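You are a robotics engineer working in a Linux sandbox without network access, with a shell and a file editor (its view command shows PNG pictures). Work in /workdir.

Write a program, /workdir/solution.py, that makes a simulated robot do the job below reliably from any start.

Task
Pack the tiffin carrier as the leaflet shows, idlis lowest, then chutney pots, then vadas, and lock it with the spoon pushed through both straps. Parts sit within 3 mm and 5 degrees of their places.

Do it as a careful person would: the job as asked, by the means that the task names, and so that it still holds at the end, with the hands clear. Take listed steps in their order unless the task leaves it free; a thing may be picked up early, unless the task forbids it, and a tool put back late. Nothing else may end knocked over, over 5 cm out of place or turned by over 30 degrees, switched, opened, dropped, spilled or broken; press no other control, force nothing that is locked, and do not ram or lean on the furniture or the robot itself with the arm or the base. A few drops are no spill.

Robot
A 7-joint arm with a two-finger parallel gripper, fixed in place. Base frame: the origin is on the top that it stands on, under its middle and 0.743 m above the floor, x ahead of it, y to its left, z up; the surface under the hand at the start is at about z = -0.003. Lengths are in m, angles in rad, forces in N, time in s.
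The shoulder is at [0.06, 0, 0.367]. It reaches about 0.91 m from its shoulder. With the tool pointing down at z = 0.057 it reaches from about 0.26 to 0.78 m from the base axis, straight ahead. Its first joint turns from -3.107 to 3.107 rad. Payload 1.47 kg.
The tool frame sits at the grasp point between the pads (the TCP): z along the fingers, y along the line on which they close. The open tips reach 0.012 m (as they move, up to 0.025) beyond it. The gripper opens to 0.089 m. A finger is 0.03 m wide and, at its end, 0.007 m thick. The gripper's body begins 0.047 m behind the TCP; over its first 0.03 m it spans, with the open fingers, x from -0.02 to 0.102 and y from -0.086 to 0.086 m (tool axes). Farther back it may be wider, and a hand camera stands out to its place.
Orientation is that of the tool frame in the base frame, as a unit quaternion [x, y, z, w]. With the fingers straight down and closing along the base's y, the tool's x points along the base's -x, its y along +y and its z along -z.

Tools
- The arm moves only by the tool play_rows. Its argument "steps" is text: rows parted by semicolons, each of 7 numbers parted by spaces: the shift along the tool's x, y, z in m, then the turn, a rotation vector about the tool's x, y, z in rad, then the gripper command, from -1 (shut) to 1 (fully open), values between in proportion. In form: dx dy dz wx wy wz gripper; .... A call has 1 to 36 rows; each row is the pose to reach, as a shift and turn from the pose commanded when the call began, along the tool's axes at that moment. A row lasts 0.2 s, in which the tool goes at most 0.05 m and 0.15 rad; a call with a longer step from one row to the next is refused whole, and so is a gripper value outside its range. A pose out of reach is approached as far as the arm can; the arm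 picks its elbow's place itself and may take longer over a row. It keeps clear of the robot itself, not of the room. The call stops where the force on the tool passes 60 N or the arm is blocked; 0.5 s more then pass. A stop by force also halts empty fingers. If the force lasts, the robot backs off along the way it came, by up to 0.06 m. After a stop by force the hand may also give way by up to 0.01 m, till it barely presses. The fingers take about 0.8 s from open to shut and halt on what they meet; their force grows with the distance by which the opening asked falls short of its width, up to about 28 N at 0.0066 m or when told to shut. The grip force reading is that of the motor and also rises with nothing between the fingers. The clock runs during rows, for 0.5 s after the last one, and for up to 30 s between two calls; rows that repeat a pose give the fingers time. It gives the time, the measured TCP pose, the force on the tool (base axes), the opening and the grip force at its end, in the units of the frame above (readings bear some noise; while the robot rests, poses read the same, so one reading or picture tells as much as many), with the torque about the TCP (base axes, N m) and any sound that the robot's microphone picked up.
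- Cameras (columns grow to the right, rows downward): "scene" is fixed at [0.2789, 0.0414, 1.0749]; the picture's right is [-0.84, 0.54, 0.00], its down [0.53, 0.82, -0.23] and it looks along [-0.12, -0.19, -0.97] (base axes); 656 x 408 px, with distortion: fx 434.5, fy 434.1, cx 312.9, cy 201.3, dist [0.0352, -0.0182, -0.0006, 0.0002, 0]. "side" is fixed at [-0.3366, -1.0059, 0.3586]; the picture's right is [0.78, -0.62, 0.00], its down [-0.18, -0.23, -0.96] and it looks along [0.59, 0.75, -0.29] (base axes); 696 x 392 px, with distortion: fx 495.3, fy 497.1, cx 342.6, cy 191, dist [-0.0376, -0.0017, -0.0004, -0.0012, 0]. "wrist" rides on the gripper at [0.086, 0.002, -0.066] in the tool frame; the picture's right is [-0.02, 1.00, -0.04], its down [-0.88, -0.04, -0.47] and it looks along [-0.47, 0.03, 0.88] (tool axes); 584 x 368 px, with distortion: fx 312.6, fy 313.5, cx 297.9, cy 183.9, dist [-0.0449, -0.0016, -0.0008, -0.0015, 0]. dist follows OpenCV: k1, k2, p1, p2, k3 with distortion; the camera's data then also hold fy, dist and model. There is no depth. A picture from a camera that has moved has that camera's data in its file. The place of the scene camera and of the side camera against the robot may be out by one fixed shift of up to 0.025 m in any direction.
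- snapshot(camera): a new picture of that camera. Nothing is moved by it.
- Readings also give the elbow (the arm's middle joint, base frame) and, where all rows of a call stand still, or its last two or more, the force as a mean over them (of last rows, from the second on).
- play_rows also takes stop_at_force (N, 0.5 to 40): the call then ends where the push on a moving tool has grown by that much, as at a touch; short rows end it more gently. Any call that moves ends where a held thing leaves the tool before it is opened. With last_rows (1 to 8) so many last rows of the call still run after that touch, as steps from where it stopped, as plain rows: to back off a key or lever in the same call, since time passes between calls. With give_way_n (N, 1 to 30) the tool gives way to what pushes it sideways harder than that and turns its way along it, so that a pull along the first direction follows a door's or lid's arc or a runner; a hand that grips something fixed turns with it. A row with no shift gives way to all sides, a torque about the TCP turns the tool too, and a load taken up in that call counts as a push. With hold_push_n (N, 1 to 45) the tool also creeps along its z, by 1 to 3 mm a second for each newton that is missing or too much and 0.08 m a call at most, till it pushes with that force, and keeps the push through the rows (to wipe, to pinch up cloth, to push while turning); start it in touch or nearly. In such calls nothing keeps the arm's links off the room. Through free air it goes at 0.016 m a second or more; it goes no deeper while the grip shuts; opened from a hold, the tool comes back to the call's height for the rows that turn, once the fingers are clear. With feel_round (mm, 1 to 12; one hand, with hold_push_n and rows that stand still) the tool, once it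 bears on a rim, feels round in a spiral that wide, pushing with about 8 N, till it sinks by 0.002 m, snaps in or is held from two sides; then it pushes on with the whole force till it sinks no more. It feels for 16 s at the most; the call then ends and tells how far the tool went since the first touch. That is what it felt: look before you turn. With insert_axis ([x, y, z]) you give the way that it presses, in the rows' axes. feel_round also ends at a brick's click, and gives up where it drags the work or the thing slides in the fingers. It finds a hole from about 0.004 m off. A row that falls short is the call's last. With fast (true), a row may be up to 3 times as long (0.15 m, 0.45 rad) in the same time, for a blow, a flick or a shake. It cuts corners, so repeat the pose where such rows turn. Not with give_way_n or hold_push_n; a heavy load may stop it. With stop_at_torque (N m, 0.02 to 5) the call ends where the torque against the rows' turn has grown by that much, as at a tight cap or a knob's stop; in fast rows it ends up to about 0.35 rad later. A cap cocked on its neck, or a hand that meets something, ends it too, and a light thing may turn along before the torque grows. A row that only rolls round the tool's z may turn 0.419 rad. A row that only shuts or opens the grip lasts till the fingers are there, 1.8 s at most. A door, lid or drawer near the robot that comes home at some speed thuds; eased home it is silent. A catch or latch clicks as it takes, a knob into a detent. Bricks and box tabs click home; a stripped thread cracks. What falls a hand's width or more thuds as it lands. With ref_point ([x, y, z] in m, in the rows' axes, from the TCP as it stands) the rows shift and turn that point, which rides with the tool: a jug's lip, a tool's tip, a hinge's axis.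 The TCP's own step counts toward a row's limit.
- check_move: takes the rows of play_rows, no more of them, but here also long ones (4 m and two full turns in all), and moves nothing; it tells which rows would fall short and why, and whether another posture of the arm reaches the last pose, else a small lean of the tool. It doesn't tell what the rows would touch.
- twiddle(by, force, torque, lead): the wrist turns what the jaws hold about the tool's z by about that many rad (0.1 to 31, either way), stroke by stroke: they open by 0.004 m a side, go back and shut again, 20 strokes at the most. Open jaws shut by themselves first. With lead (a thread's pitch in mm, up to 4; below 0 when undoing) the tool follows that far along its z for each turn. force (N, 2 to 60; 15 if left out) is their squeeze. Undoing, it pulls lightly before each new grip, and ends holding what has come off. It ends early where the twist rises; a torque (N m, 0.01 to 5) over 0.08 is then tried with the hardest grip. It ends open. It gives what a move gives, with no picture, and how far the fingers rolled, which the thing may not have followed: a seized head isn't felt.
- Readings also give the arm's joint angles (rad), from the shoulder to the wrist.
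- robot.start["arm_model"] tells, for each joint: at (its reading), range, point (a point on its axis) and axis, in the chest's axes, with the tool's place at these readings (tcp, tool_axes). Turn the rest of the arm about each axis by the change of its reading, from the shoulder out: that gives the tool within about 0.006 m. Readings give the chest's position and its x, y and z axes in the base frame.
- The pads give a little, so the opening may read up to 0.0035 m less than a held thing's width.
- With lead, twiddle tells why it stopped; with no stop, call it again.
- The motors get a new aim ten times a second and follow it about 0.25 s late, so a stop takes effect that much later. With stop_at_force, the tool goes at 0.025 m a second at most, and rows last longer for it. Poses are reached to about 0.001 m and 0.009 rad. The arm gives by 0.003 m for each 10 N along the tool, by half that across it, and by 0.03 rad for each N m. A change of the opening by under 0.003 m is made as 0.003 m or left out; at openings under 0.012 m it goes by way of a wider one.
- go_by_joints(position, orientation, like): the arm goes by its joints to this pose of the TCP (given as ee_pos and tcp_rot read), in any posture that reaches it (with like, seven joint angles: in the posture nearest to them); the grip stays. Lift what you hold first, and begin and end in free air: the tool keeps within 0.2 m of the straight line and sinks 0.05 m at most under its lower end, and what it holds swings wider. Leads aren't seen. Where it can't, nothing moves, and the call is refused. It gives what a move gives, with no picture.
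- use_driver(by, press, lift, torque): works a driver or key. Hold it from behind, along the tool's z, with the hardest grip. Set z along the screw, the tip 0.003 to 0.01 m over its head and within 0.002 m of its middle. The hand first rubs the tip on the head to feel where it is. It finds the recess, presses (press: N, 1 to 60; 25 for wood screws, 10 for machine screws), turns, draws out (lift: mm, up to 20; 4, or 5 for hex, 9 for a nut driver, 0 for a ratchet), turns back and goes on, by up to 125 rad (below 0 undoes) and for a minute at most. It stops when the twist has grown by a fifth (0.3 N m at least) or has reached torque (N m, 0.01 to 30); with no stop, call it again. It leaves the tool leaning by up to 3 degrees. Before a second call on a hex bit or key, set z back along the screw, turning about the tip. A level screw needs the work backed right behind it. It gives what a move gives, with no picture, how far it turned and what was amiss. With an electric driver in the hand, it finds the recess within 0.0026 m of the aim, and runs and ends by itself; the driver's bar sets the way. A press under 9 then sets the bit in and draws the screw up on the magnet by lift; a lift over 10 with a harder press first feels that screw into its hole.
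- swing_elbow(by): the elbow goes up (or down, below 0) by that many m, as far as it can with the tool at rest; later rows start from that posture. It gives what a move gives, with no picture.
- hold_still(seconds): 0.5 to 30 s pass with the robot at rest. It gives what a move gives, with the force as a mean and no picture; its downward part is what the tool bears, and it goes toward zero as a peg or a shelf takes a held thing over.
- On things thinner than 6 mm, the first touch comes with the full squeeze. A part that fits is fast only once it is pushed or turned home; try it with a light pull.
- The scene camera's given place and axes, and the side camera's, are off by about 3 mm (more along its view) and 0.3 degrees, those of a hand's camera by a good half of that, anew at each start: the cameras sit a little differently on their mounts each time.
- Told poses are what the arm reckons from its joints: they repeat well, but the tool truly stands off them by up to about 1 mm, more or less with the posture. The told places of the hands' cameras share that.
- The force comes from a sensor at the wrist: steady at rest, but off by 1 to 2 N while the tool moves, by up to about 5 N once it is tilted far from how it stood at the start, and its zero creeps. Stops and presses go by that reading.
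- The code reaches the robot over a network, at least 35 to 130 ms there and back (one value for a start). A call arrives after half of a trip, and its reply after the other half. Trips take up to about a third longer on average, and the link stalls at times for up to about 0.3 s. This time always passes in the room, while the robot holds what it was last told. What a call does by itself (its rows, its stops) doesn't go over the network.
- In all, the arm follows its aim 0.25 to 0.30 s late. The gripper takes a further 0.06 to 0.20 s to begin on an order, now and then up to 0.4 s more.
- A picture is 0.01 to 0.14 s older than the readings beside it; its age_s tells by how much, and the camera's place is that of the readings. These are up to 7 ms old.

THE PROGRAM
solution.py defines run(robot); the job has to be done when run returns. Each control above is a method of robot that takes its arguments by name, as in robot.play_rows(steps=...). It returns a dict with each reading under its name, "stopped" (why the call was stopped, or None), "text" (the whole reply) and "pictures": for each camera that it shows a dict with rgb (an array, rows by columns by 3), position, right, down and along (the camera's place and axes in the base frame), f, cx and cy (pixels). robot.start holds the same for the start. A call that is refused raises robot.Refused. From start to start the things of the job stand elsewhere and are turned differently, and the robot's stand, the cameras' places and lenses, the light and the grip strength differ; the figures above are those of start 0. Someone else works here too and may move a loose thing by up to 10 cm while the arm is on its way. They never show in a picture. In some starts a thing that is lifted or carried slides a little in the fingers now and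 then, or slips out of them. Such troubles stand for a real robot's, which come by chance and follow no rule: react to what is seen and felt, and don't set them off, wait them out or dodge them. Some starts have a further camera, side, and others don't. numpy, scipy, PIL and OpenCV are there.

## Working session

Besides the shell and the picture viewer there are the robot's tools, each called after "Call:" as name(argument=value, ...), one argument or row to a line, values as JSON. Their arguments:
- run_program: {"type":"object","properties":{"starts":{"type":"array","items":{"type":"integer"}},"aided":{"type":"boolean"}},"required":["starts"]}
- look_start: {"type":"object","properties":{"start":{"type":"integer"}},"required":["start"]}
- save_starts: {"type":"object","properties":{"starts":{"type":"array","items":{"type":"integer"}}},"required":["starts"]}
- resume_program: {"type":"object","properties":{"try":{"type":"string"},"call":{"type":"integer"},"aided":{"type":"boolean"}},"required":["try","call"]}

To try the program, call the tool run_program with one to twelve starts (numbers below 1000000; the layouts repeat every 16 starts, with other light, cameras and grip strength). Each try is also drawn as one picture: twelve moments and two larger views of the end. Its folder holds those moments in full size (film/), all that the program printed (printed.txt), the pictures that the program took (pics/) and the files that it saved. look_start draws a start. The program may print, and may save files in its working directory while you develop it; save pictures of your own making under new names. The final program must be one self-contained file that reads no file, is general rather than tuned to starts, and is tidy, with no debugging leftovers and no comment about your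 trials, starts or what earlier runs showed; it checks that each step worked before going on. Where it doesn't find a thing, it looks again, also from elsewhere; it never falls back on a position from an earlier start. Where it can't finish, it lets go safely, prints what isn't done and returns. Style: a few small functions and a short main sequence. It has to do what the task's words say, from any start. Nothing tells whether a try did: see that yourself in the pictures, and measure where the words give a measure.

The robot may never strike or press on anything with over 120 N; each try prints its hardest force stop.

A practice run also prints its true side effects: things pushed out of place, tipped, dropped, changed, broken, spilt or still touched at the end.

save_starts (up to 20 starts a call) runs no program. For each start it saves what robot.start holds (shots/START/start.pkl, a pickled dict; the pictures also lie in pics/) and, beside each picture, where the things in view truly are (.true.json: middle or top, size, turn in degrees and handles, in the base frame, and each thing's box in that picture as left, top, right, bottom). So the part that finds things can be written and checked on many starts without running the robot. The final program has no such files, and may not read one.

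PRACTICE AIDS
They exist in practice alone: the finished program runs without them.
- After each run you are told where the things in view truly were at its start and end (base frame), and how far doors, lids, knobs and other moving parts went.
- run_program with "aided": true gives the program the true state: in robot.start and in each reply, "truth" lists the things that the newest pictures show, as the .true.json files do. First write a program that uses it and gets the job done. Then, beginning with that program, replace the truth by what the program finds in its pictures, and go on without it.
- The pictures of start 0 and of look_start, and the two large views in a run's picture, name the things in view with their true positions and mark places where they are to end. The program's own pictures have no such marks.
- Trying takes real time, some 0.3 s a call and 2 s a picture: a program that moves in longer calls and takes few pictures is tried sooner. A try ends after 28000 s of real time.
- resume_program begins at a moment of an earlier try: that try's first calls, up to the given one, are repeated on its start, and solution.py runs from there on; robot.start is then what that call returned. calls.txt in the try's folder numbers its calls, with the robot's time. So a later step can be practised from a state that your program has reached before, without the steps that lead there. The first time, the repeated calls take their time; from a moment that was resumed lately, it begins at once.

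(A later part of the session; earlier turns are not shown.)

```bash
cd /workdir && cat src/motion.py src/bench.py; cat lg; ls -d */ | head -30; ls runs 2>/dev/null | tail -3
```

```text
import contextlib
import itertools
from collections import namedtuple

import cv2
import numpy as np
from scipy.spatial.transform import Rotation

MM = 0.001
UP = np.array([0.0, 0.0, 1.0])
FLAT = np.array([1.0, 1.0, 0.0])
OPEN = 0.089
HAND = 0.247
CLEAR_Z = 0.25
TRAVEL_Z = 0.33

Pose = namedtuple("Pose", "p yaw lean")


class Trouble(Exception):
    """A step did not work."""


class Lost(Trouble):
    """A thing is not where it was."""


class OutOfReach(Trouble):
    """The arm does not get to a pose."""


def unit(degrees):
    a = np.radians(degrees)
    return np.stack([np.cos(a), np.sin(a), np.zeros_like(a)], -1)


def heading(v):
    return np.degrees(np.arctan2(v[..., 1], v[..., 0]))


def wrap(degrees, period=360.0):
    return (degrees + period / 2) % period - period / 2


def span(v):
    """Horizontal length."""
    return np.hypot(v[..., 0], v[..., 1])


def turn(yaw):
    return np.array([unit(yaw), unit(yaw + 90), UP]).T


def tool_axes(pose):
    """The hand's camera looks toward yaw; lean tips the top of the hand the same way."""
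    u, c, s = unit(pose.yaw), np.cos(np.radians(pose.lean)), np.sin(np.radians(pose.lean))
    return np.array([s * UP - c * u, unit(pose.yaw + 90), -c * UP - s * u]).T


def shifted(pose, by):
    return pose._replace(p=pose.p + by)


def at_height(pose, z):
    return pose._replace(p=pose.p * FLAT + z * UP)


def between(a, b, step):
    """Poses along the straight way from a to b."""
    way, spin, tip = b.p - a.p, wrap(b.yaw - a.yaw), b.lean - a.lean
    n = int(max(np.linalg.norm(way) / step, np.hypot(spin, tip) / 7)) + 1
    return [Pose(a.p + k * way, a.yaw + k * spin, a.lean + k * tip) for k in np.arange(1, n + 1) / n]


def tip_depth(gap):
    """How far the fingertips stand beyond the TCP."""
    return np.sqrt(0.055 ** 2 - (gap / 2 - 0.009) ** 2) - 0.030


def hand_boxes(gap, shut):
    """Lower and upper corners of boxes (tool axes, y mirrored) that hold the hand between two openings."""
    g, i, t = gap / 2 / MM, shut / 2 / MM, tip_depth(shut) / MM
    boxes = np.array([
        [-12.5, i, t - 42, 12.5, g + 7.5, t], [-15.7, i, t - 42, 15.7, g + 7.5, t - 2],  # fingers
        [-8, i, t - 42, 8, g + 14, t - 9], [-15, 0, -70, 15, g + 14, t - 39],
        [-8, 0, -70, 8, g + 20, t - 42], [-8, 0, -70, 8, g + 28, t - 49],  # links
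        [-8, 0, -85, 8, g + 36, t - 56], [-8, 0, -70, 8, g + 47, t - 63],
        [-23, 0, -150, 23, 51, -47], [-29, 0, -150, 29, 38, -55], [-38, 0, -150, 38, 20, -90],  # body
        [-61, 0, -120, 0, 16, -83], [0, 0, -128, 85, 9, -85], [70, 0, -106, 115, 20, -58],  # box, stalk, camera
        [-42, 0, -330, 42, 28, -150], [-28, 0, -330, 28, 57, -152]])  # wrist
    return boxes[:, :3] * MM, boxes[:, 3:] * MM


def clearances(pose, boxes, points):
    """Least distance from the points to each box of the hand."""
    q = (points - pose.p) @ tool_axes(pose)
    q[:, 1] = abs(q[:, 1])
    q = q[(abs(q[:, 0] - 0.02) < 0.1) & (q[:, 1] < 0.1)].T
    out = [np.maximum(low[:, None] - v, v - high[:, None]) for low, high, v in zip(boxes[0].T, boxes[1].T, q)]
    return np.maximum(np.maximum(out[0], out[1]), out[2]).min(1, initial=0.02)


class Arm:
    def __init__(self, robot):
        self.robot, self.last = robot, robot.start
        self.model = {key: np.array(value) for key, value in robot.start["arm_model"].items()}
        self.chest = np.array(robot.start["chest position"])
        self.shoulder = self.chest + self.model["point"][0]
        self.opening, self.keep_off, self.carrying, self.offset = OPEN, 0.28, False, np.zeros(3)

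    @property
    def p(self):
        return self.last["ee_pos"] + self.offset

    @property
    def axes(self):
        return Rotation.from_quat(self.last["tcp_rot"]).as_matrix()

    @property
    def pose(self):
        axes = self.axes
        return Pose(self.p, heading(axes[:, 1]) - 90, np.degrees(np.arctan2(axes[2, 0], -axes[2, 2])))

    @property
    def gap(self):
        return self.last["finger_gap"]

    def squeeze(self):
        """The mean of a few readings of the grip force."""
        forces = []
        for _ in range(4):
            self.rest()
            forces.append(self.last["finger_force"])
        return np.mean(forces)

    def holding(self):
        return self.gap > 1.5 * MM and (self.last["finger_force"] > 0.7 or any(self.squeeze() > 0.2 for _ in range(3)))

    def bearing(self, p):
        return heading(p - self.shoulder)

    def stretch(self, pose):
        """Distance from the shoulder to the wrist; the arm is straight at 0.648."""
        z = tool_axes(pose)[:, 2]
        v = pose.p - HAND * z - self.shoulder
        return np.hypot(v @ z, np.linalg.norm(v - (v @ z) * z) - 0.076)

    def twist(self, pose):
        """Angle of the last joint with the elbow up, in degrees."""
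        return wrap(180 + self.bearing(pose.p - HAND * tool_axes(pose)[:, 2]) - pose.yaw)

    def bend(self, pose):
        """How far (rad) the wrist stays from straight, where the hand wobbles, on its way down to a pose."""
        z = tool_axes(pose)[:, 2]
        v = pose.p - HAND * z - self.shoulder
        out, aside, _ = z @ turn(heading(v))
        radius, heights = span(v) + 0.076 * z[2], v[2] - 0.076 * out + np.array([0, 0.1])
        d = np.hypot(radius, heights)
        forearm = np.arctan2(radius, -heights) - np.arccos(np.minimum((d * d + 0.035) / (0.703 * d), 1)) - 0.22
        return np.hypot(np.clip(0, *sorted(forearm - np.arcsin(out))), aside)

    def strain(self, pose):
        """How awkward a pose is for the arm: 0 if easy, 10 or more if hardly within reach."""
        radius = span(pose.p - HAND * tool_axes(pose)[:, 2] - self.shoulder)
        free_twist = 80 if span(pose.p - self.shoulder) < 0.23 else 150
        stretch, twist = max(self.stretch(pose), self.stretch(shifted(pose, 0.1 * UP))), abs(self.twist(pose))
        excess = [(0.27 - radius) * 12, (0.24 - radius) * 150, (0.225 - radius) * 400, (stretch - 0.625) * 1000,
                  (twist - free_twist) / 30, (twist - 150) / 3, twist / 900, (0.25 - self.bend(pose)) * 10]
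        return np.maximum(excess, 0).sum()

    def forward(self, joints):
        """The tool's place and axes, and each joint's point and axis."""
        m, rot, shift, points, axes = self.model, np.eye(3), self.chest, [], []
        turns = Rotation.from_rotvec(m["axis"] * (joints - m["at"])[:, None]).as_matrix()
        for point, axis, step in zip(m["point"], m["axis"], turns):
            points.append(rot @ point + shift)
            axes.append(rot @ axis)
            shift, rot = shift + rot @ (point - step @ point), rot @ step
        return rot @ m["tcp"] + shift, rot @ m["tool_axes"].T, np.array(points), np.array(axes)

    def solve(self, pose, elbow, joints):
        """Joint angles near the given ones for a pose, with the elbow so far to the side."""
        goal = tool_axes(pose)
        side = unit(self.bearing(pose.p - HAND * goal[:, 2]) + 90)
        for _ in range(25):
            p, rot, points, axes = self.forward(joints)
            error = np.r_[pose.p - p, Rotation.from_matrix(goal @ rot.T).as_rotvec(),
                          elbow - (points[3] - self.shoulder) @ side if elbow else -joints[2]]
            if abs(error).max() < MM:
                break
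            last = np.cross(axes, points[3] - points) @ side * (np.arange(7) < 3) if elbow else np.eye(7)[2]
            jac = np.c_[np.cross(axes, p - points), axes, last].T
            joints = joints + np.clip(jac.T @ np.linalg.solve(jac @ jac.T + 1e-4 * np.eye(7), error), -0.3, 0.3)
        return joints

    def postures(self, gate, way):
        """Joint angles at the gate, those first that leave the joints most room along the way from there."""
        seed = np.array([np.radians(self.bearing(gate.p)), 0, 0, 2, 0, 1.1, np.radians(self.twist(gate))])
        found = []
        for elbow in (0, 0.16, -0.16):
            track = [self.solve(gate, elbow, self.solve(gate, 0, seed))]
            for a, b in zip([gate] + way, way):
                for pose in between(a, b, 0.06):
                    track.append(self.solve(pose, elbow, track[-1]))
            low, high = self.model["range"].T
            room = min(np.min(track - low), np.min(high - track), 0.3)
            found.append((abs(elbow) / 10 + 0.3 * (track[0][2] > 0.1) - room, track[0]))
        return [joints for _, joints in sorted(found, key=lambda f: f[0])]

    def rows(self, poses):
        shifts = (np.array([pose.p for pose in poses]) - self.p) @ self.axes
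        turns = Rotation.from_matrix([self.axes.T @ tool_axes(pose) for pose in poses]).as_rotvec()
        rows = np.c_[shifts, turns * (abs(turns).max() > 0.006), np.full(len(poses), self.opening / OPEN * 2 - 1)]
        return ";".join(" ".join(f"{v:.5f}" for v in row) for row in rows)

    def note(self, reply):
        """Keeps a move's readings; tells whether it ended early at a touch ("touch") or for no cause ("again")."""
        self.last = reply
        why = reply["stopped"] or ""
        if "left the tool" in why:
            self.rest()
            if self.carrying and not self.holding():
                raise Lost("it slipped out of the fingers")
            return "again"
        if "as much as was asked" in why:
            return "touch"
        if why:
            raise Trouble(why)
        if any(key.startswith("out of reach") for key in reply):
            raise OutOfReach("a pose is out of reach")

    def move(self, goal, step=0.025, **options):
        """Goes in a straight line; tells whether a touch ended it."""
        for _ in range(20):
            poses = between(self.pose, goal, step)
            ended = self.note(self.robot.play_rows(steps=self.rows(poses[:36]), **options))
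            if ended == "touch" or not ended and len(poses) <= 36:
                return bool(ended)
        raise Trouble("the arm does not get there")

    def ease(self, goal, force, step=0.002):
        """Goes slowly, and on after a passing touch; returns how far from the goal it was held up."""
        left = [np.inf]
        while self.move(goal, step, stop_at_force=force):
            left.append(np.linalg.norm(goal.p - self.p))
            if left[-1] < MM or left[-2] - left[-1] < 0.004:
                return left[-1]
        return 0.0

    def touch(self, force, depth):
        """Sinks in small steps till the hand bears on something, or lightly for long; tells whether it does."""
        free, pushes = self.rest(1)[2], []
        for _ in range(round(depth / 0.0007)):
            self.move(shifted(self.pose, -0.0007 * UP))
            pushes.append(self.rest()[2] - free)
            if pushes[-1] > force or sum(pushes[-8:]) > 4.5 * force:
                return True
        return False

    def drag(self, by, free):
        """Goes level by so much, while the hand bears down with about 2 N more than its free reading."""
        way, left = by * FLAT / span(by), span(by)
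        for _ in range(30):
            push, start = self.rest()[2] - free, self.p
            self.move(shifted(self.pose, ((push > 0.5) * way + np.clip((push - 2) / 4, -0.6, 0.7) * UP) * MM))
            left -= (push > 0.5) * (self.p - start) @ way
            if left < 0.4 * MM:
                return

    def climb(self, z):
        """Goes straight up; where the arm is folded too tightly for that, the hand leans away from the shoulder."""
        for _ in range(6):
            with contextlib.suppress(OutOfReach):
                return self.move(at_height(self.pose, z))
            (p, yaw, lean), out = self.pose, unit(self.bearing(self.p))
            self.move(Pose(p + 2 * MM * (out - UP), yaw, lean + 4 * out @ unit(yaw)))
        raise OutOfReach("the hand does not get up")

    def gate(self, pose):
        """A pose high over the table from which the given one is reached."""
        out = unit(self.bearing(pose.p))
        pose = shifted(at_height(pose, max(pose.p[2], TRAVEL_Z)), max(self.keep_off - span(pose.p - self.shoulder), 0) * out)
        while self.stretch(pose) > 0.61:
            pose = shifted(pose, -0.01 * out)
        return pose

    def travel(self, goal, *then):
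        """Goes high over the table to the goal, in a posture that also reaches the poses after it."""
        if self.p[2] < CLEAR_Z and span(self.p - self.shoulder) < 0.28:
            self.climb(CLEAR_Z)
        if np.linalg.norm(self.gate(self.pose).p - self.p) > 0.01:
            self.move(self.gate(self.pose))
        gate, way = self.gate(goal), [goal]
        if goal.p[2] < CLEAR_Z and span(goal.p - self.shoulder) < 0.28:
            way.insert(0, at_height(goal, CLEAR_Z))
        ahead = way + list(then)
        if not any(self.swing(gate, joints) and self.reaches(ahead) for joints in self.postures(gate, ahead)):
            self.circle(gate)
            if not self.reaches(ahead):
                raise OutOfReach("the way is out of reach")
        for pose in way:
            if np.linalg.norm(pose.p - self.p) > 0.003:
                self.move(pose)

    def circle(self, goal):
        """Goes round the shoulder by rows, without winding the last joint past its stop."""
        here = self.pose
        bearings, radii = self.bearing(np.array([here.p, goal.p])), span(np.array([here.p, goal.p]) - self.shoulder)
        sweep = wrap(bearings[1] - bearings[0])
        spin = sweep + self.twist(here) - self.twist(goal)
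        spin += wrap(goal.yaw - here.yaw - spin)
        for k in np.arange(1, 7) / 6:
            p = self.shoulder + (radii[0] + k * (radii[1] - radii[0])) * unit(bearings[0] + k * sweep)
            pose = Pose(p, here.yaw + k * spin, here.lean + k * (goal.lean - here.lean))
            self.move(at_height(pose, goal.p[2]))

    def reaches(self, way):
        poses = [q for a, b in zip([self.pose] + way, way) for q in between(a, b, 0.025)]
        return "would fall short" not in self.robot.check_move(steps=self.rows(poses[:36]))

    def swing(self, pose, joints):
        """Goes by the joints; tells whether there was a way."""
        try:
            for _ in range(5):
                if not self.note(self.robot.go_by_joints(
                        position=pose.p.tolist(), like=joints.tolist(),
                        orientation=Rotation.from_matrix(tool_axes(pose)).as_quat().tolist())):
                    return True
        except self.robot.Refused:
            pass
        return False

    def grip(self, opening):
        self.opening = opening
        self.last = self.robot.play_rows(steps=f"0 0 0 0 0 0 {opening / OPEN * 2 - 1:.5f}")

    def rest(self, seconds=0.5):
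        """Stands still; returns the mean force."""
        self.last = self.robot.hold_still(seconds=seconds)
        return np.array(self.last.get("mean force", self.last["force"]))


COUNTS = {"pot": 3, "vada": 3, "tin": 3, "frame": 1, "lid": 1, "handle": 1, "spoon": 1, "idli": 4}
TRAY_FLOOR = 4 * MM
PLATE = np.vstack([box(-147, 147, 180, z, 40, 50)[:, :3] + [0, 39, 0] for z in (50, 65, 85, 100)]) * MM
STAND = np.vstack([PLATE] + [ring(80, z, 24, x=60)[:, :3] * MM for z in range(100, 450, 25)])


def off_plate(points):
    return points - np.clip(points, PLATE.min(0), PLATE.max(0))


class Bench(Eyes):
    """Where everything on the table is."""

    def __init__(self, arm):
        super().__init__(arm)
        self.table, self.trays, self.carrier = 0.0, [], Thing("frame", UP)
        self.packed = self.carrier.parts

    @property
    def frame(self):
        return self.all("frame")[0]

    def middle(self, *kinds):
        return np.mean([thing.p for thing in self.all(*kinds)], 0) * FLAT + self.table * UP

    def tray_near(self, p):
        """The middle and the rims of the nearest tray."""
        middles = [sum(rim.axes[:, 0] * (rim.axes[:, 0] @ rim.p) for rim in rims) / 2 for rims in self.trays]
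        return min(zip(middles, self.trays), key=lambda tray: span(tray[0] - p))

    def perches(self, spoon):
        """The spoon as it would lie across each rim of its tray, with the bowl free outside."""
        middle, rims = self.tray_near(spoon.p)
        perches = [Thing("spoon", self.place(rim, [30, self.local(rim, middle)[1], 2.5])) for rim in rims]
        for perch, rim in zip(perches, rims):
            perch.axes = rim.axes @ Rotation.from_euler("y", -3, degrees=True).as_matrix()
        return perches

    def missing(self):
        return [kind for kind, count in COUNTS.items() if len(self.all(kind)) < count]

    def add(self, kinds, views, centre, radius):
        """Adds what is missing of these kinds and shows in the views."""
        for kind in kinds:
            if kind in self.missing():
                self.things += self.find(kind, views, centre + 2 * MM * UP, radius, COUNTS[kind] - len(self.all(kind)))

    def guess_sizes(self, views, centre):
        """A first guess at the scale and at the table's height, by the likeliest round things."""
        things = [thing for kind in ("pot", "vada", "tin") for thing in self.search(kind, views, centre + TRAY_FLOOR * UP, 0.55, keep=3)]
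        things, scores = things + self.search("base", views, centre, 0.55, keep=3), {}
        for self.scale, z in itertools.product(np.arange(0.92, 1.09, 0.02) * MM, np.arange(-16, 17, 2) * MM):
            scores[self.scale, z] = sum(self.match(thing, views, square(0.018, 1.5 * MM, (z,))).max() for thing in things)
        self.scale, self.table = max(scores, key=scores.get)

    def calibrate(self, views):
        for _ in range(2):
            self.fit(self.all(*COUNTS), views, (5, 5, 0, 2), calibrate=True)
        if self.all("pot", "tin"):
            self.table = np.median([thing.p[2] for thing in self.all("pot", "tin")]) - TRAY_FLOOR

    def survey(self):
        """Looks from above where the scene camera points, then above the trays, then round about."""
        camera = self.arm.robot.start["pictures"]["scene"]
        aim = camera["position"] - np.multiply(camera["along"], camera["position"][2] / camera["along"][2])
        self.arm.grip(OPEN)
        views = self.look_round(aim)
        self.find_mount(views)
        self.guess_sizes(views, aim)
        spots = []
        for kinds in (("pot", "vada"), ("tin", "frame")):
            self.add(kinds, views, aim + self.table * UP, 0.55)
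            spots.append(self.middle(kinds[0]) if self.all(kinds[0]) else 2 * aim - np.mean([aim] + spots, 0))
            views += self.look_round(spots[-1])
            self.calibrate(views)
        nearer = -0.12 * unit(self.arm.bearing(aim))
        for spot in spots + [aim]:
            self.take_stock(views, aim + self.table * UP)
            if not self.missing():
                return
            views += self.look_round(spot + nearer)
        raise Trouble("not found: " + ", ".join(self.missing()))

    def take_stock(self, views, centre):
        self.things = []
        self.add(("pot", "vada", "tin", "frame"), views, centre, 0.55)
        self.calibrate(views)
        if self.all("frame") and self.all("pot") and self.all("tin"):
            food, tins = self.middle("pot", "vada"), self.middle("tin")
            self.things += self.search("leaflet", views, self.middle("frame"), 0.3, 0.01, np.arange(0, 360, 3.0))
            self.add(("spoon",), views, food, 0.28)
            self.add(COUNTS, views, centre, 0.55)
            self.calibrate(views)
            self.trays = [self.find_tray(views, p) for p in (food, tins)]
            for thing in self.things:
                self.settle(thing)

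    def obstacles(self, near, skip):
        """Points on all that the hand could touch near a place."""
        gone = self.all("spoon") if skip.kind == "spoon" else [skip]
        others = [thing for thing in self.things if thing not in gone or thing.kind == "frame"]
        points = [STAND] + [self.place(thing, SHAPES[thing.kind].body) for thing in others]
        for rims in self.trays:
            along = np.vstack([self.place(rim, line((x, -250, 13), (x, 250, 13), 100)[:, :3]) for rim in rims for x in (0, -6)])
            points.append(along[np.all([self.local(rim, along)[:, 0] < 1 for rim in rims], 0)])
        if skip.kind == "spoon":
            points.append([p + (self.ground(p) - 2 * MM) * UP for p in near * FLAT + square(0.03, 0.006)])
        points = np.vstack(points)
        return points[span(points - near) < 0.07 + 3 * np.maximum(points[:, 2] - near[2], 0) + 0.06 * (skip.kind == "tin")]

    def ground(self, p):
        """Height of the tray's floor or of the table under a point."""
        on_tray = any(all(self.local(rim, p)[0] < 0 for rim in rims) for rims in self.trays)
        return self.table + TRAY_FLOOR * on_tray

    def settle(self, thing):
        """Takes the known height of the ground for a thing that stands on it."""
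        if abs(thing.p[2] - self.ground(thing.p)) < 3 * MM and thing.tilt < 1.5:
            thing.p = thing.p * FLAT + self.ground(thing.p) * UP

    def track(self, thing, views, shifts, least, spins=(0,), hinge=None):
        """Follows a thing that should be about where it was, or turned round a hinge; tells whether it is."""
        p, axes, scores = thing.p, thing.axes, []
        was = self.match(thing, views[-1:])[0]  #DBG
        pivot, axis = hinge or (p, UP)
        turns = Rotation.from_rotvec(np.outer(spins, axis), degrees=True).as_matrix()
        for by, change in zip(spins, turns):
            thing.put(pivot + change @ (p - pivot), change @ axes)
            scores.append(self.match(thing, views, shifts) - 0.08 * ramp(span(shifts), 0, 0.007) - min(abs(by), 4) / 100)
        spin, shift = divmod(np.argmax(scores), len(shifts))
        thing.put(pivot + turns[spin] @ (p - pivot) + shifts[shift], turns[spin] @ axes)
        self.fit([thing], views, (3, 3 * shifts[:, 2].any(), 3 * bool(hinge), 0 if thing.kind in ROUND else 2))
        thing.score = self.match(thing, views[-1:])[0]
        found = thing.score > least * TELLS[thing.kind][3]
        log('track' if found else 'LOST', thing, 'by', np.round((thing.p - p) / MM, 1), true_of(thing), 'was%.2f' % was, '+%d' % len(thing.parts))  #DBG
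        if not found:
            thing.put(p, axes)
        return found

    def carrier_shows(self, view):
        """Whether the frame, with all that is in it, plainly stands where it stood."""
        log('shows %.2f' % self.match(self.carrier, [view], square(MM, MM / 2)).max(), true_of(self.frame))  #DBG
        return self.match(self.carrier, [view], square(MM, MM / 2)).max() > 0.19

    def track_carrier(self, views, spin=20):
        """Follows the frame with all that is in it; while it is open, also the frame and the top tin by themselves."""
        self.carrier.p, self.carrier.axes = self.frame.p, self.frame.axes
        found = self.track(self.carrier, views, square(0.012), 0.6, spins=range(-spin, spin + 1, 2))
        if found and self.all("lid")[0] not in self.packed:
            self.track(self.frame, views, square(0.002, MM / 2), 0.65, spins=np.arange(-2, 2.1, 0.5))
            for tin in self.top_tin():
                self.track(tin, views, square(0.003), 1.0)
        return found

    def top_tin(self):
        return [thing for thing in self.packed if thing.kind == "tin"][-1:]

    def find_carrier(self):
        """Looks round for the frame with all that is in it."""
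        views, carrier, shifts = self.look_round(self.frame.p), self.carrier, square(0.12, 0.003)
        carrier.put(carrier.p + shifts[self.match(carrier, views, shifts).argmax()], carrier.axes)
        self.track_carrier(views, 88)
        log('find_carrier', carrier, true_of(carrier))  #DBG

    def target(self, kind, place):
        """Where a thing's foot is to end; food goes half of the way with its tin."""
        play = sum((tin.p - self.frame.p) * FLAT for tin in self.top_tin() if kind in FOOD)
        return self.place(self.frame, place) + play / 2

    def find_again(self, thing, hand, goal):
        """Looks round above where a thing was, where the hand was and where it belongs, till it is found."""
        self.things.remove(thing)
        for spot in (thing.p, hand, goal, self.tray_near(hand)[0]):
            views = self.look_round(spot)
            found = self.find(thing.kind, views, goal, 0.045)
            for height in (2, -4, -10) if thing.kind == "spoon" else (2,):
                found += self.find(thing.kind, views, spot * FLAT + (self.table + height * MM) * UP, 0.22)
            for spoon in found if thing.kind == "spoon" else ():
                self.track(spoon, views, square(0.002, MM, np.arange(-4, 5, 2) * MM), 0, range(-8, 9), (spoon.p, spoon.axes[:, 1]))
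            log('find_again', found)  #DBG
            if found:
                best = max(found, key=lambda other: self.match(other, views)[0])
                thing.put(best.p, best.axes)
                self.settle(thing)
                return self.things.append(thing)
        raise Lost(f"the {thing.kind} is not to be found")
#!/bin/bash
# lg run from to: the log between call numbers, compact (Q=1 keeps joints, M=1 moments, H=1 holds)
f=$(ls -d /workdir/runs/$1*|head -1)/log.txt
awk -v a=$2 -v b=$3 '{if(match($0,/^   #[0-9]+/)) k=substr($0,5)+0; if(k>=a&&k<=b)print}' $f | grep -v -E "check_move every|squeeze|${H:+XXX} hold t" | sed -E "s/; the commanded pose is now the measured one//; s/${M:+XXX} M \[[^]]*\]//; s/${Q:+XXX} q \[[^]]*\]//; s/ t[0-9]+ / /; s/ r-?0\.[0-4]//; s/ tilt0//; s/ t0\.0//; s/stopped in row ([0-9]+).*as much as was asked.*/TOUCH\1/; s/stop_at=/@/; s/ +/ /g; s/\[ /[/g; s/ \]/]/g" | cut -c1-${W:-170}
__pycache__/
pics/
runs/
shots/
src/
src_019/
src_027/
src_036/
src_040/
src_045/
src_046/
start0/
v/
048_start96
048_start97
048_start98
```

```bash
cd /workdir && cat src/dbg.py; wc -l src/*.py; cat rs | head -30
```

```text
import pickle, time, traceback
LIMIT = 99
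import warnings; warnings.simplefilter("error", RuntimeWarning)
_log = open('log.txt', 'w', buffering=1)
np.set_printoptions(precision=4, suppress=True, linewidth=200)
def log(*a): print(*a, file=_log)
class Spy:
    def __init__(s, r): s.r = r; s.start = r.start; s.Refused = r.Refused; s.n = 0; s.k = 0; s.last = r.start; s.truth = r.start.get('truth'); pickle.dump(dict(r.start), open('start.pkl', 'wb'))
    def __getattr__(s, name):
        def f(**kw):
            s.k += 1
            try: o = getattr(s.r, name)(**kw)
            except s.Refused as e:
                s.k -= 1; log('   #%d REFUSED' % s.k, name, e); raise
            if o.get('truth'): s.truth = o['truth']
            if name == 'snapshot':
                c = dict(o['pictures'][kw['camera']]); l = s.last
                c.update(ee=l['ee_pos'], rot=l['tcp_rot'], truth=o.get('truth'), q=l['joint angles'], gap=l['finger_gap'], cam=kw['camera'], call=s.k)
                pickle.dump(c, open('s%03d.pkl' % s.n, 'wb')); log('   #%d snap s%03d' % (s.k, s.n)); s.n += 1
            elif 'ee_pos' in o:
                s.last = o; A = Rotation.from_quat(o['tcp_rot']).as_matrix()
                log('   #%d' % s.k, name[:4], kw['steps'].count(';') + 1 if 'steps' in kw else '', *['%s=%s' % (k[:7], v) for k, v in kw.items() if k not in ('steps', 'seconds', 'like', 'position', 'orientation')], 't%.0f' % o['time_s'], np.round(np.array(o['ee_pos']) * 1000, 1),
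                    'y%.1f l%.1f r%.1f' % (wrap(heading(A[:, 1]) - 90), np.degrees(np.arctan2(A[2, 0], -A[2, 2])), np.degrees(A[2, 1])), 'F', o.get('mean force', o['force']), 'M', o['moment'], 'g%.1f/%.1f' % (o['finger_gap'] * 1000, o['finger_force']),
                    *(['q', np.round(o['joint angles'], 1)] if name != 'hold_still' else []), o['stopped'] or '', *[k for k in o if k.startswith(('out of', 'sound', 'hear'))], *[l for l in o['text'].split('\n') if 'thud' in l or 'click' in l])
            else: log('   #%d' % s.k, name, o['text'][:300])
            return o
        return f
_run = run
def run(robot):
    global SPY
    SPY = Spy(robot); t = time.process_time()
    try: _run(SPY)
    except Exception: log(traceback.format_exc()); print(traceback.format_exc()[-200:])
    log('cpu', time.process_time() - t)
Thing.__repr__ = lambda s: '%s%s y%.1f t%.1f s%.2f' % (s.kind, np.round(s.p * 1000, 1), s.yaw, s.tilt, s.score)
def true_of(t):
    c = [(np.array([*q['centre'][:2], q['foot_top_z'][0]]), q) for q in SPY.truth or [] if q['name'].split()[-1] == t.kind]
    if not c: return 'no truth'
    p, q = min(c, key=lambda c: np.linalg.norm(c[0] - t.p))
    return 'ERR %s tilt%s' % (np.round((t.p - p) * 1000, 1), q['tilt']) + (' dyaw%.1f' % wrap(t.yaw - q['yaw'], 180) if t.kind in ('frame', 'handle') else '')
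def report(b):
    SPY.truth = SPY.start.get('truth')
    for t in b.things: log('stock', t, true_of(t))
    log('scale', b.scale * 1000, [q['size'][2] / .175 for q in SPY.truth or [] if 'frame' in q['name']], 'table', b.table, 'mount', b.mount * 1000, [[round(r.score, 2) for r in t] for t in b.trays])
    pickle.dump(dict(things=[vars(t) for t in b.things], trays=[[vars(r) for r in t] for t in b.trays], scale=b.scale, mount=b.mount, table=b.table), open('bench.pkl', 'wb'))
def result(b, t, place, off):
    T = SPY.truth or []; f = [q for q in T if 'frame' in q['name']]; s = ''
    if f and t.kind != 'spoon':
        f = f[0]; yaw = b.frame.yaw + wrap(f['yaw'] - b.frame.yaw, 180); goal = np.array([*f['centre'][:2], f['foot_top_z'][0]]) + turn(yaw) @ place * f['size'][2] / 175
        c = [(np.array([*q['centre'][:2], q['foot_top_z'][0]]) - goal, q['tilt']) for q in T if q['name'].split()[-1] == t.kind]
        if c: d, tilt = min(c, key=lambda c: np.linalg.norm(c[0])); s = 'TRUE %s %.1f tilt%s' % (np.round(d * 1000, 1), np.linalg.norm(d) * 1000, tilt)
    log('AGAIN' if t in b.packed else 'RESULT', t.kind, 'seen', np.round(off * 1000, 1), '%.1f' % (np.linalg.norm(off) * 1000), s)
def save_state(k):
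    b = k.bench; log('STATE', SPY.k)
    pickle.dump(dict(things=[vars(t) for t in b.things], trays=[[vars(r) for r in t] for t in b.trays], scale=b.scale, mount=b.mount, table=b.table, packed=[b.things.index(t) for t in b.packed], hold=k.hold, grasp=k.grasp and tuple(k.grasp), offset=k.arm.offset, gains=b.gains, held=k.held and b.things.index(k.held), places={b.things.index(t): p for t, p in k.places.items()}, model=SPY.start.get('arm_model')), open('state%d.pkl' % SPY.k, 'wb'))
def load_state(robot, path):
    d = pickle.load(open('/workdir/runs/' + path, 'rb')); robot.start.setdefault('arm_model', d['model']); k = Packer(robot); b = k.bench
    def th(q): t = Thing('x', UP); vars(t).update(q); return t
    b.things = [th(q) for q in d['things']]; b.trays = [[th(q) for q in t] for t in d['trays']]; b.scale, b.mount, b.table = d['scale'], d['mount'], d['table']
    for i in d['packed']: b.load(b.things[i]) if hasattr(b, 'load') else b.packed.append(b.things[i])
    k.hold = d['hold']; k.grasp = d.get('grasp') and Grasp(*d['grasp']); k.arm.offset = d.get('offset', np.zeros(3)); b.gains = d.get('gains'); k.held = d['held'] and b.things[d['held']]; k.arm.opening = 0 if k.held else OPEN; k.places = {b.things[i]: p for i, p in d['places'].items()}; k.last_thing = None
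    return k
  134 src/aided1.py
  188 src/bench.py
   64 src/dbg.py
    9 src/exp.py
  340 src/motion.py
  111 src/shapes.py
  538 src/task.py
  293 src/vision.py
 1677 total
#!/usr/bin/env python3
import sys,glob,re
for d in sorted(glob.glob(f'/workdir/runs/{sys.argv[1]}*'),key=lambda s:int(s.split('start')[1])):
    out=[]
    for l in open(d+'/log.txt'):
        g=re.match(r'RESULT (\w+) seen \[.*?\] (\S+)(?: TRUE \[.*?\] (\S+))?',l)
        if g: out.append(g[1][0]+g[2]+('/'+g[3] if g[3] else ''))
        if l.startswith('TROUBLE'): out.append('!')
        if l.startswith('SLID'): out.append('~')
        if l.startswith('NUDGE'): out.append('>')
    print(d.split('start')[1]+':',' '.join(out))
```

```bash
cd /workdir && for s in 96 97 98 101 103 104 105 107 109 110 111; do echo "== $s"; awk '/PLAN spoon/{f=1} f' runs/048_start$s/log.txt | grep -E "^(PLAN|DROOP|PUSH|TROUBLE|SLID|RESULT|LOST|STATE)" | sed -E 's/ +/ /g; s/\[ /[/g' | awk '/^PUSH/{printf "%s:%s%s ", $2,$3,($3>1?$4$5$6$7:""); p=1; next} {if(p)print ""; p=0; print}' | cut -c1-200; done
```

```text
== 96
PLAN spoon[75.5 -388.3 0. ] y63.7 t0.0 s0.46 c15.5 [-0. 0. 0.002 0. 0.0364] [180. 0.014 180. 0. ]
STATE 1202
PLAN spoon[342.5 -604.5 -1.2] y-24.0 t3.0 s0.41 c0.1 [-0. 0. 0.002 0. 0.0364] [180. 0.014 180. 0. ]
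DROOP -0.5
110:0.0 80:0.0 55:0.0 40:0.0 32:0.0 26:0.0 0:0.0 
RESULT spoon seen [0.2 -1.2 -1.5] 1.9 
== 97
PLAN spoon[215.6 115.2 -2.8] y80.8 t0.0 s0.51 c17.6 [0.0034 0. 0.0006 -15. 0.032 ] [180. 0.0035 180. 0. ]
STATE 1007
PLAN spoon[324. 155.4 -4.5] y84.0 t3.0 s0.47 c3.0 [-0. 0. 0.0002 0. 0.032 ] [180. 0.014 180. 0. ]
SLID 0.22 no truth
DROOP -3.3
110:0.0 80:0.0 55:0.0 40:0.0 32:0.0 26:0.0 0:0.0 
RESULT spoon seen [-2.8 -0.3 -1.5] 3.2 
RESULT spoon seen [0.3 0.2 -1.5] 1.6 
== 98
PLAN spoon[340.3 -638.5 6.9] y-65.2 t0.0 s0.49 c17.2 [-0. 0. 0.0099 0. 0.0361] [180. 0.014 180. 0. ]
STATE 1066
PLAN spoon[252.7 -590.5 2.1] y-155.0 t3.0 s0.39 c0.1 [-0. 0. 0.0019 0. 0.0361] [180. 0.014 180. 0. ]
DROOP -12.6
110:46.3[-0.0.110.28] 
SLID 0.18 no truth
DROOP 5.2
110:0.0 80:0.0 55:0.0 40:0.0 32:0.0 26:0.0 0:0.0 
RESULT spoon seen [-0.2 -2.6 -1.5] 3.0 
RESULT spoon seen [-0.2 1.7 -1.5] 2.3 
RESULT spoon seen [-0.9 -0.6 -1.5] 1.8 
== 101
PLAN spoon[116.8 -198.4 4.8] y105.8 t0.0 s0.52 c19.2 [0.0023 0. 0.0063 -15. 0.0364] [0. 0.014 0. 0. ]
STATE 1252
PLAN spoon[99.6 -296.9 -0.3] y-165.0 t3.0 s0.40 c10.2 [-0. 0. 0.002 0. 0.0364] [0. 0.014 0. 0. ]
SLID 0.25 no truth
DROOP -2.5
110:0.0 80:0.0 55:0.0 40:0.0 32:0.0 26:0.0 0:11.4[-0.-0.110.39] 
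SLID 0.07 no truth
SLID 0.12 no truth
LOST spoon[358. 70.4 223.7] y29.2 t1.8 s0.13 by [-2.1 0.1 1.6] no truth was0.08 +0
LOST spoon[359.5 70.8 218.6] y25.4 t1.7 s0.13 by [0.9 1.4 -3.5] no truth was0.05 +0
DROOP 19.5
110:0.0 80:33.1[0.-0.16-0.25] 
LOST frame[257.4 20.5 -3.1] y25.0 t0.0 s0.00 by [2.1 0.3 -0. ] ERR [44.4 7.5 -0.1] tilt0 dyaw8.0 was0.00 +16
SLID 0.14 no truth
DROOP 37.2
110:39.6[0.-0.1-0.01] 
LOST spoon[322.2 55.2 218. ] y19.5 t19.5 s0.15 by [-1.2 0.1 -2.8] no truth was0.15 +0
LOST spoon[323.2 61.7 209.9] y20.3 t19.0 s0.13 by [1.4 0.8 -9.9] no truth was0.05 +0
DROOP -15.9
110:37.3[0.0.14-0.21] 
LOST spoon[313.2 81.9 210.3] y27.8 t13.9 s0.12 by [0.5 0.9 -6.2] no truth was0.02 +0
DROOP -4.7
110:37.2[0.-0.18-0.01] 
TROUBLE the spoon does not go through the straps
LOST spoon[110. 227.8 -0.2] y-84.6 t0.0 s0.00 by [-0.3 -0.4 0.2] no truth was0.00 +0
STATE 1864
PLAN spoon[110.3 228.1 0.9] y-84.4 t0.0 s0.12 c49.8 [-0.0049 0. 0.0029 22. 0.0364] [180. 0.014 180. 0. ]
LOST spoon[98.9 220.8 0.9] y-84.8 t0.0 s0.11 by [-11.4 -7.3 0. ] no truth was-0.01 +0
TROUBLE the spoon is not where it was
== 103
PLAN spoon[285. -132.7 -1. ] y-5.0 t0.0 s0.44 c30.0 [-0. 0. 0.0085 0. 0.0329] [180. 0.014 180. 0. ]
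STATE 1075
PLAN spoon[216.2 -429.6 -2.5] y-87.0 t3.0 s0.38 c2.3 [-0. 0. 0.0005 0. 0.0329] [180. 0.007 180. 0. ]
DROOP 0.7
110:0.0 80:0.0 55:0.0 40:0.0 32:0.0 26:0.0 0:0.0 
RESULT spoon seen [-0.3 0.4 -1.5] 1.6 
== 104
PLAN spoon[223.8 -367.5 -2. ] y97.0 t0.0 s0.47 c2.7 [-0. 0. 0.0001 0. 0.0319] [0. 0.014 0. 0. ]
DROOP -5.9
110:0.0 80:0.0 55:0.0 40:0.0 32:0.0 26:0.0 0:0.0 
RESULT spoon seen [0.2 2.5 -1.5] 2.9 
RESULT spoon seen [-0.2 -0.2 -1.5] 1.5 
== 105
PLAN spoon[233.6 17.1 3. ] y86.4 t0.0 s0.57 c58.0 [-0.0071 0. 0.0021 33. 0.0315] [180. 0.0035 180. 0. ]
STATE 1041
PLAN spoon[352.7 81.5 1.4] y86.0 t3.0 s0.53 c3.4 [-0.0027 0. 0.0002 12. 0.0315] [180. 0.014 180. 0. ]
SLID 0.41 no truth
DROOP -12.3
110:0.0 80:0.0 55:0.0 40:0.0 32:0.0 26:0.0 0:0.0 
RESULT spoon seen [1.6 -2.8 -1.5] 3.5 
RESULT spoon seen [0.1 0.5 -1.5] 1.6 
== 107
PLAN spoon[153.3 -297.2 7.7] y-87.8 t0.0 s0.48 c15.4 [-0.0019 0. 0.0053 12. 0.0342] [180. 0.014 180. 0. ]
LOST spoon[152.6 -299.2 7.7] y-86.8 t0.0 s0.12 by [0.8 -1.5 -0. ] no truth was0.10 +0
STATE 1108
PLAN spoon[281. -375.3 -0.8] y-92.0 t3.0 s0.12 c0.4 [-0. 0. 0.0011 0. 0.0342] [0. 0.014 0. 0. ]
DROOP 5.1
110:39.6[-0.-0.16-0.29] 
DROOP 4.2
110:40.4[0.-0.28-0.4] 
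SLID 0.26 no truth
DROOP 8.0
110:0.0 80:13.8[-0.-0.490.84] 
DROOP -2.4
110:42.5[-0.-0.86-0.65] 
SLID 0.12 no truth
DROOP -0.4
110:41.7[-0.-0.210.4] 
DROOP -9.1
110:0.0 80:0.0 55:0.0 40:0.0 32:0.0 26:0.0 0:20.9[0.-0.440.43] 
TROUBLE the spoon does not go through the straps
STATE 1584
PLAN spoon[275.3 -377.3 0.4] y-92.1 t3.2 s0.30 c0.1 [-0. 0. 0.0011 0. 0.0342] [180. 0.014 180. 0. ]
SLID 0.50 no truth
DROOP -3.2
110:0.0 80:0.0 55:0.0 40:0.0 32:0.0 26:0.0 0:0.0 
RESULT spoon seen [0.8 -4.1 -1.5] 4.4 
RESULT spoon seen [-1. -0.8 -1.5] 2.0 
== 109
PLAN spoon[827.4 28. -4.1] y23.1 t0.0 s0.46 c11.1 [-0.0034 0. 0.0053 22. 0.0332] [180. 0.014 180. 0. ]
SLID 0.32 no truth
DROOP -4.1
110:0.0 80:0.0 55:0.0 40:0.0 32:0.0 26:0.0 0:0.0 
RESULT spoon seen [-0.4 0.2 -1.5] 1.6 
== 110
PLAN spoon[257.7 65.2 -4.1] y67.6 t0.0 s0.55 c41.2 [-0. 0. 0.0084 0. 0.0325] [180. 0.014 180. 0. ]
STATE 843
PLAN spoon[380.2 56.3 -5.7] y65.0 t3.0 s0.44 c4.7 [-0. 0. 0.0004 0. 0.0325] [0. 0.014 0. 0. ]
DROOP -0.1
110:0.0 80:0.0 55:0.0 40:0.0 32:0.0 26:0.0 0:0.0 
RESULT spoon seen [0. -0.9 -1.5] 1.7 
== 111
PLAN spoon[291.3 -469.3 -6. ] y87.3 t0.0 s0.52 c28.3 [-0. 0. 0.008 0. 0.0317] [180. 0.014 180. 0. ]
STATE 1151
PLAN spoon[252.5 -553.3 -7.5] y-173.0 t3.0 s0.45 c0.1 [-0. 0. 0. 0. 0.0317] [180. 0.014 180. 0. ]
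SLID 0.16 no truth
DROOP -25.7
110:0.0 80:0.0 55:0.0 40:0.0 32:0.0 26:0.0 0:21.0[0.0.07-0.25] 
SLID 0.09 no truth
DROOP 3.5
110:0.0 80:0.0 55:0.0 40:0.0 32:0.0 26:0.0 0:0.0 
RESULT spoon seen [-1.9 -1.1 -1.5] 2.7 
RESULT spoon seen [-0.3 0.5 -1.5] 1.6 
```

```bash
cd /workdir && ./lg 048_start111 1151 1290 | grep -v hold | grep -v "play 1 \|play 2 " | head -70
```

```text
STATE 1151
PLAN spoon[252.5 -553.3 -7.5] y-173.0 t3.0 s0.45 c0.1 [-0. 0. 0. 0. 0.0317] [180. 0.014 180. 0.]
 perch 4.2 8.6 spoon[587.9 -512.1 -7.5] y7.0 t3.0 s0.00 0 (0,)
 perch 1.7 9.9 spoon[401.6 -381.4 -7.5] y97.0 t3.0 s0.00 0 (0,)
 perch 0.9 1.0 spoon[252.5 -553.3 -7.5] y-173.0 t3.0 s0.00 0 (0,)
 perch 3.4 15.4 spoon[438.8 -684. -7.5] y-83.0 t3.0 s0.00 12 (180,)
 #1153 play 4 [330.8 -544.8 330.6] y-173.1 l0.1 F [0.2, 0.0, -0.8] g46.0/0.0 
 #1154 go_b [253. -553.7 330.2] y7.2 l-0.0 F [0.2, 0.2, -0.2] g46.0/0.1 
 #1156 play 9 [252.4 -554.3 117.7] y6.8 l-0.0 F [0.3, 0.1, 0.0] g46.0/0.1 
 #1158 snap s105
track spoon[254.2 -553.3 -7.5] y-173.1 t3.0 s0.66 by [1.7 -0.1 0.] no truth was0.43 +0
 #1160 play 14 @3 [254.5 -552.9 47.2] y6.8 l-0.0 F [0.0, 0.0, -0.3] g46.0/0.1 
 #1162 snap s106
track spoon[254.3 -553.4 -7.5] y-173.1 t3.0 s0.59 by [0.1 -0. 0.] no truth was0.59 +0
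 #1164 play 10 @3 [254.6 -553.6 17.6] y6.8 l-0.0 F [0.1, 0.0, -0.1] g46.0/0.0 
 #1167 snap s107
track spoon[254.2 -553.2 -7.5] y-173.2 t3.0 s0.47 by [-0.1 0.3 -0.] no truth was0.42 +0
 #1168 play 3 [254.5 -553.2 37.9] y6.8 l-0.0 F [0.1, 0.3, -0.5] g30.4/27.7 
 #1169 play 12 [254.6 -551.3 329.6] y6.9 l0.1 F [0.4, -0.2, -0.6] g30.8/27.7 
 #1170 go_b [350.2 -378. 330.2] y98.0 l-0.2 F [0.1, 0.4, -0.7] g30.8/28.0 
 #1172 play 5 [349.6 -379.3 227.2] y97.9 l-0.2 F [0.0, 0.4, -0.1] g30.8/27.8 
 #1174 snap s108
track spoon[349.9 -380.7 189.6] y-81.7 t3.0 s0.26 by [0.5 -0.9 -12.9] no truth was0.00 +0
SLID 0.16 no truth
shows 0.25 ERR [-0.2 -0.3 -1.] dyaw-0.1
 #1175 play 7 @2 [368.8 -513. 235.3] y97.3 l-2.9 F [0.0, 0.1, -0.6] g30.8/28.2 
 #1176 play 9 @2 [368.8 -513.7 192.4] y97.8 l-3.3 F [0.0, 0.1, 0.0] g30.8/27.8 
 #1280 play 4 [370.5 -526.5 165.8] y97.8 l-2.8 F [-0.1, 0.3, -0.8] g30.8/28.1 
 #1281 play 14 [370.7 -526.8 236.2] y97.8 l-2.8 F [-0.2, 0.2, -0.9] g30.8/27.5 
 pose c0.0 246 [0.055 0. 0.34 0. 0.089]
 #1282 play 4 [370.6 -527.3 329.8] y97.8 l-3.3 F [0.1, 0.2, -1.1] g30.8/28.0 
 #1283 go_b [303.9 -291.9 341.8] y164.0 l0.0 F [0.2, 0.5, -0.8] g30.8/28.3 
 #1287 snap s109
track frame[336.5 -283.2 -10.] y-82.0 s0.37 by [-0.3 0.1 0.] ERR [-0.5 -0.2 -1.] dyaw-0.0 was0.35 +16
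 #1289 go_b [350.1 -378.6 330.1] y98.0 l0.1 F [-0.4, 0.3, -0.7] g30.8/28.1 
```

```bash
cd /workdir && cat src/shapes.py; cat t11.py
```

```text
# Shapes are in nominal millimetres from the middle of a thing's foot; the true scale is measured.
# An edge is a set of rows: point, direction, the half widths of its rounding, and the side it is seen from.
BOTH, NEAR, FAR = 0, 1, -1
BINS = 12
RED, BROWN, PALE, DARK, LIGHT, GREEN, HOLE, PRINT = range(BINS, BINS + 8)
Shape = namedtuple("Shape", "edges patches body")


def ring(r, z, n=48, side=BOTH, rounding=(0, 0), x=0, squash=1.0):
    out, along = unit(np.arange(n) * 360 / n), unit(np.arange(n) * 360 / n + 90) * [1, squash, 1]
    return np.c_[r * out * [1, squash, 1] + [x, 0, z], along / span(along)[:, None], np.tile([*rounding, side], (n, 1))]


def line(a, b, n, side=BOTH, rounding=(0, 0)):
    way = np.subtract(b, a)
    return np.c_[a + (np.arange(n)[:, None] + 0.5) / n * way,
                 np.tile([*way / np.linalg.norm(way), *rounding, side], (n, 1))]


def box(x0, x1, y, z, nx, ny, side=BOTH):
    corners = [(x0, -y, z), (x1, -y, z), (x1, y, z), (x0, y, z), (x0, -y, z)]
    return np.vstack([line(a, b, n, side) for a, b, n in zip(corners, corners[1:], (nx, ny, nx, ny))])


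def twice(*edges):
    """The edges and their copies half a turn round."""
    edges = np.vstack(edges)
    return np.vstack([edges, edges * [-1, -1, 1, -1, -1, 1, 1, 1, 1]])


def open_fingers(grow):
    """Their outline as the hand's camera sees it, in the tool's axes."""
    tip, far, side = 11.7 + 1.5 * grow, -15.3 - 1.5 * grow, 51.9 + grow
    one = np.vstack([line((-10, 44.8, tip), (10, 44.8, tip), 10), line((far, 44.8, 5), (far, 44.8, -17), 8),
                     line((15.3, side, 6), (15.3, side, -3), 8), line((14.1, 47, tip), (14.1, 50, tip), 6)])
    return np.vstack([one, one * [1, -1, 1, 1, -1, 1, 1, 1, 1]])


def shape(edges, patches=(), body=()):
    patches = [np.c_[edge[:, :3], np.full(len(edge), colour)] for colour, edge in patches]
    return Shape(np.vstack(edges), np.vstack([np.zeros((0, 4)), *patches]), np.vstack(body or edges)[:, :3])


BASE = np.vstack([ring(67.3, 3.5), ring(61.2, 8.5, 32), ring(58, 4.5, 32, FAR)])
BOWL = ring(24, 14, 40, squash=17 / 24)
GRIP = twice(line((-34, 0, 42), (34, 0, 42), 12, rounding=(7, 7)), line((36, -5, 44), (36, 5, 44), 3))
FOOD = ("idli", "vada", "pot")
ROUND = {"tin": (60, 46), "lid": (62, 9), "idli": (21, 17), "vada": (23, 16), "pot": (23, 30)}
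SHAPES = {
    "tin": shape([ring(62.1, 45, rounding=(0.2, 1)), ring(59.4, 45.7, 24), ring(59.2, 6.6, 32, FAR), ring(61.5, 6.7, 32, NEAR)],
                 body=[ring(r, z, 100) for r in (58.5, 62) for z in (46, 34, 22)]),
    "lid": shape([ring(62.1, 6.7, 64, rounding=(0.2, 1.1)), ring(15, 27, 24)], body=[ring(62, 9, 100), ring(14, 28, 24)]),
    "base": shape([BASE], [(GREEN, ring(73, 0, 12))]),
    "frame": shape([BASE, twice(*[line((x, y, 20), (x, y, 169), 10) for x in (64.5, 67.5) for y in (-11, 11)],
                                *[line((x, -5, z), (x, 5, z), 4) for x in (64.5, 67.5) for z in (157, 175)])],
                   body=[twice(*[line((x, y, 0), (x, y, 178), 30) for x in (64.5, 67.5) for y in (-11, 0, 11)]),
                         ring(67, 4, 80), ring(61, 10, 80)]),
    "idli": shape([ring(14.4, 10, 32, rounding=(6.7, 7.5))], [(PALE, ring(11, 18, 10))],
                  [ring(21, 10, 36), ring(20.5, 13.3, 36), ring(18, 16.5, 24), ring(10, 19.5, 12)]),
    "vada": shape([ring(14, 10, 32, rounding=(10, 10))], [(BROWN, ring(15, 19, 12)), (HOLE, ring(1, 14, 6))],
                  [ring(24, 10, 36), ring(22.5, 15, 36), ring(16, 20, 24)]),
    "pot": shape([ring(22.5, 26.2, 32, rounding=(0.2, 3.7))], [(RED, ring(15, 30, 12)), (RED, ring(2, 30, 6))],
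                 [ring(23, z, 36) for z in (30, 20, 10)] + [ring(12, 30, 16)]),
    "handle": shape([box(-74, 74, 16.25, 3, 14, 5), twice(box(63.2, 68.8, 12.3, 4, 1, 4)), GRIP],
                    [(DARK, line((-33, 0, 42), (33, 0, 42), 15))],
                    [box(-74, 74, 16, 4, 30, 8), box(-42, 42, 7, 47, 20, 3), box(-52, 52, 9, 25, 20, 4)]),
    "spoon": shape([BOWL, line((-180, -4.5, 13), (-25, -4.5, 13), 24),
                    line((-25, 4.5, 13), (-180, 4.5, 13), 24)],
                   body=[BOWL, box(-189, -23, 4.5, 15, 40, 2)]),
    "bowl": shape([BOWL]),
    "grip": shape([GRIP], [(DARK, line((-33, 0, 42), (33, 0, 42), 16))]),
    "fingers": shape([open_fingers(0)], [(DARK, open_fingers(-0.8)), (LIGHT, open_fingers(0.8))]),
    "rim": shape([line((x, -100, 12), (x, 100, 12), 20) for x in (0, -4)],
                 [(GREEN, line((12, -100, 0), (12, 100, 0), 10)), (PALE, line((-3, -100, 12), (-3, 100, 12), 10))]),
    "leaflet": shape([line((0, -200, 2), (0, 200, 2), 20)],
                     [(GREEN, line((-12, -215, 0), (-12, 215, 0), 20))] +
                     [(GREEN, line((0, y, 0), (40, y, 0), 10)) for y in (-240, 240)] +
                     [(PRINT, line((z / 2, -215, z), (z / 2, 215, z), 20)) for z in (8, 60, 120)],
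                     [line((z / 2 - 5, -240, z), (z / 2 - 5, 240, z), 30) for z in range(0, 300, 15)] +
                     [line((120, -600, z), (120, 600, z), 40) for z in range(0, 600, 30)]),
}
ANY = np.zeros(1)
TELLS = {  # the part to look for, its turns, the turns of the whole, the least score
    "pot": ("pot", ANY, ANY, 0.45), "vada": ("vada", ANY, ANY, 0.48), "idli": ("idli", ANY, ANY, 0.52),
    "tin": ("tin", ANY, ANY, 0.22), "lid": ("lid", ANY, ANY, 0.27),
    "frame": ("base", ANY, np.arange(0, 180, 2.0), 0.3),
    "handle": ("grip", np.arange(0, 180, 10.0), np.arange(0, 180, 2.0), 0.3),
    "spoon": ("bowl", np.arange(0, 180, 20.0), np.arange(0, 360, 1.5), 0.35)}


class Thing:
    def __init__(self, kind, p, yaw=0.0, score=0.0):
        self.kind, self.p, self.axes, self.score = kind, np.array(p, float), turn(yaw), score
        self.parts = []

    def put(self, p, axes):
        """Sets its place, and takes its parts along."""
        change = Rotation.from_matrix(axes @ self.axes.T).as_matrix()
        for part in self.parts:
            part.put(p + change @ (part.p - self.p), change @ part.axes)
        self.p, self.axes = p, axes

    @property
    def yaw(self):
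        return heading(self.axes[:, 0])

    @property
    def tilt(self):
        return np.degrees(np.arccos(min(self.axes[2, 2], 1)))
from vt import *
def state(run,call):
    f=max((int(re.search(r'state(\d+)',f)[1]),f) for f in glob.glob(f'/workdir/runs/{run}/state*.pkl') if int(re.search(r"state(\d+)",f)[1])<=max(call,60))[1]
    d=L(f); b=bench(run)
    def th(q): t=m.Thing('x',m.UP); vars(t).update(q); return t
    b.things=[th(q) for q in d['things']]; b.packed=[b.things[i] for i in d['packed']]; b.mount,b.scale,b.table=d['mount'],d['scale'],d['table']; return b
def moment(run,k):
    c=L(f'/workdir/runs/{run}/s{k:03d}.pkl'); b=state(run,c['call']); v=view(c,b.mount); shown=[]
    for kk,t,_ in tracks(run):
        if kk==k:
            near=[o for o in b.all(t.kind) if np.linalg.norm(o.p-t.p)<.015]
            if near: near[0].p,near[0].axes=t.p,t.axes; t=near[0]
            else: b.things.append(t)
            shown.append(t)
    return b,v,shown
if __name__=='__main__':
    ims=[]; crop=os.environ.get('CROP')
    for a in sys.argv[1:]:
        run,ks=a.split(':')
        for k in map(int,ks.split(',')):
            b,v,shown=moment(run,k); shown=shown or b.things
            ims.append(draw(v,shown[-1:] if crop=='l' else shown[:1],b,size=400,pad=25) if crop else draw(v,shown,b,float(os.environ.get('Z',1)),False))
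    cv2.imwrite('/tmp/a.png',tile(ims,int(os.environ.get('N',3))))
```

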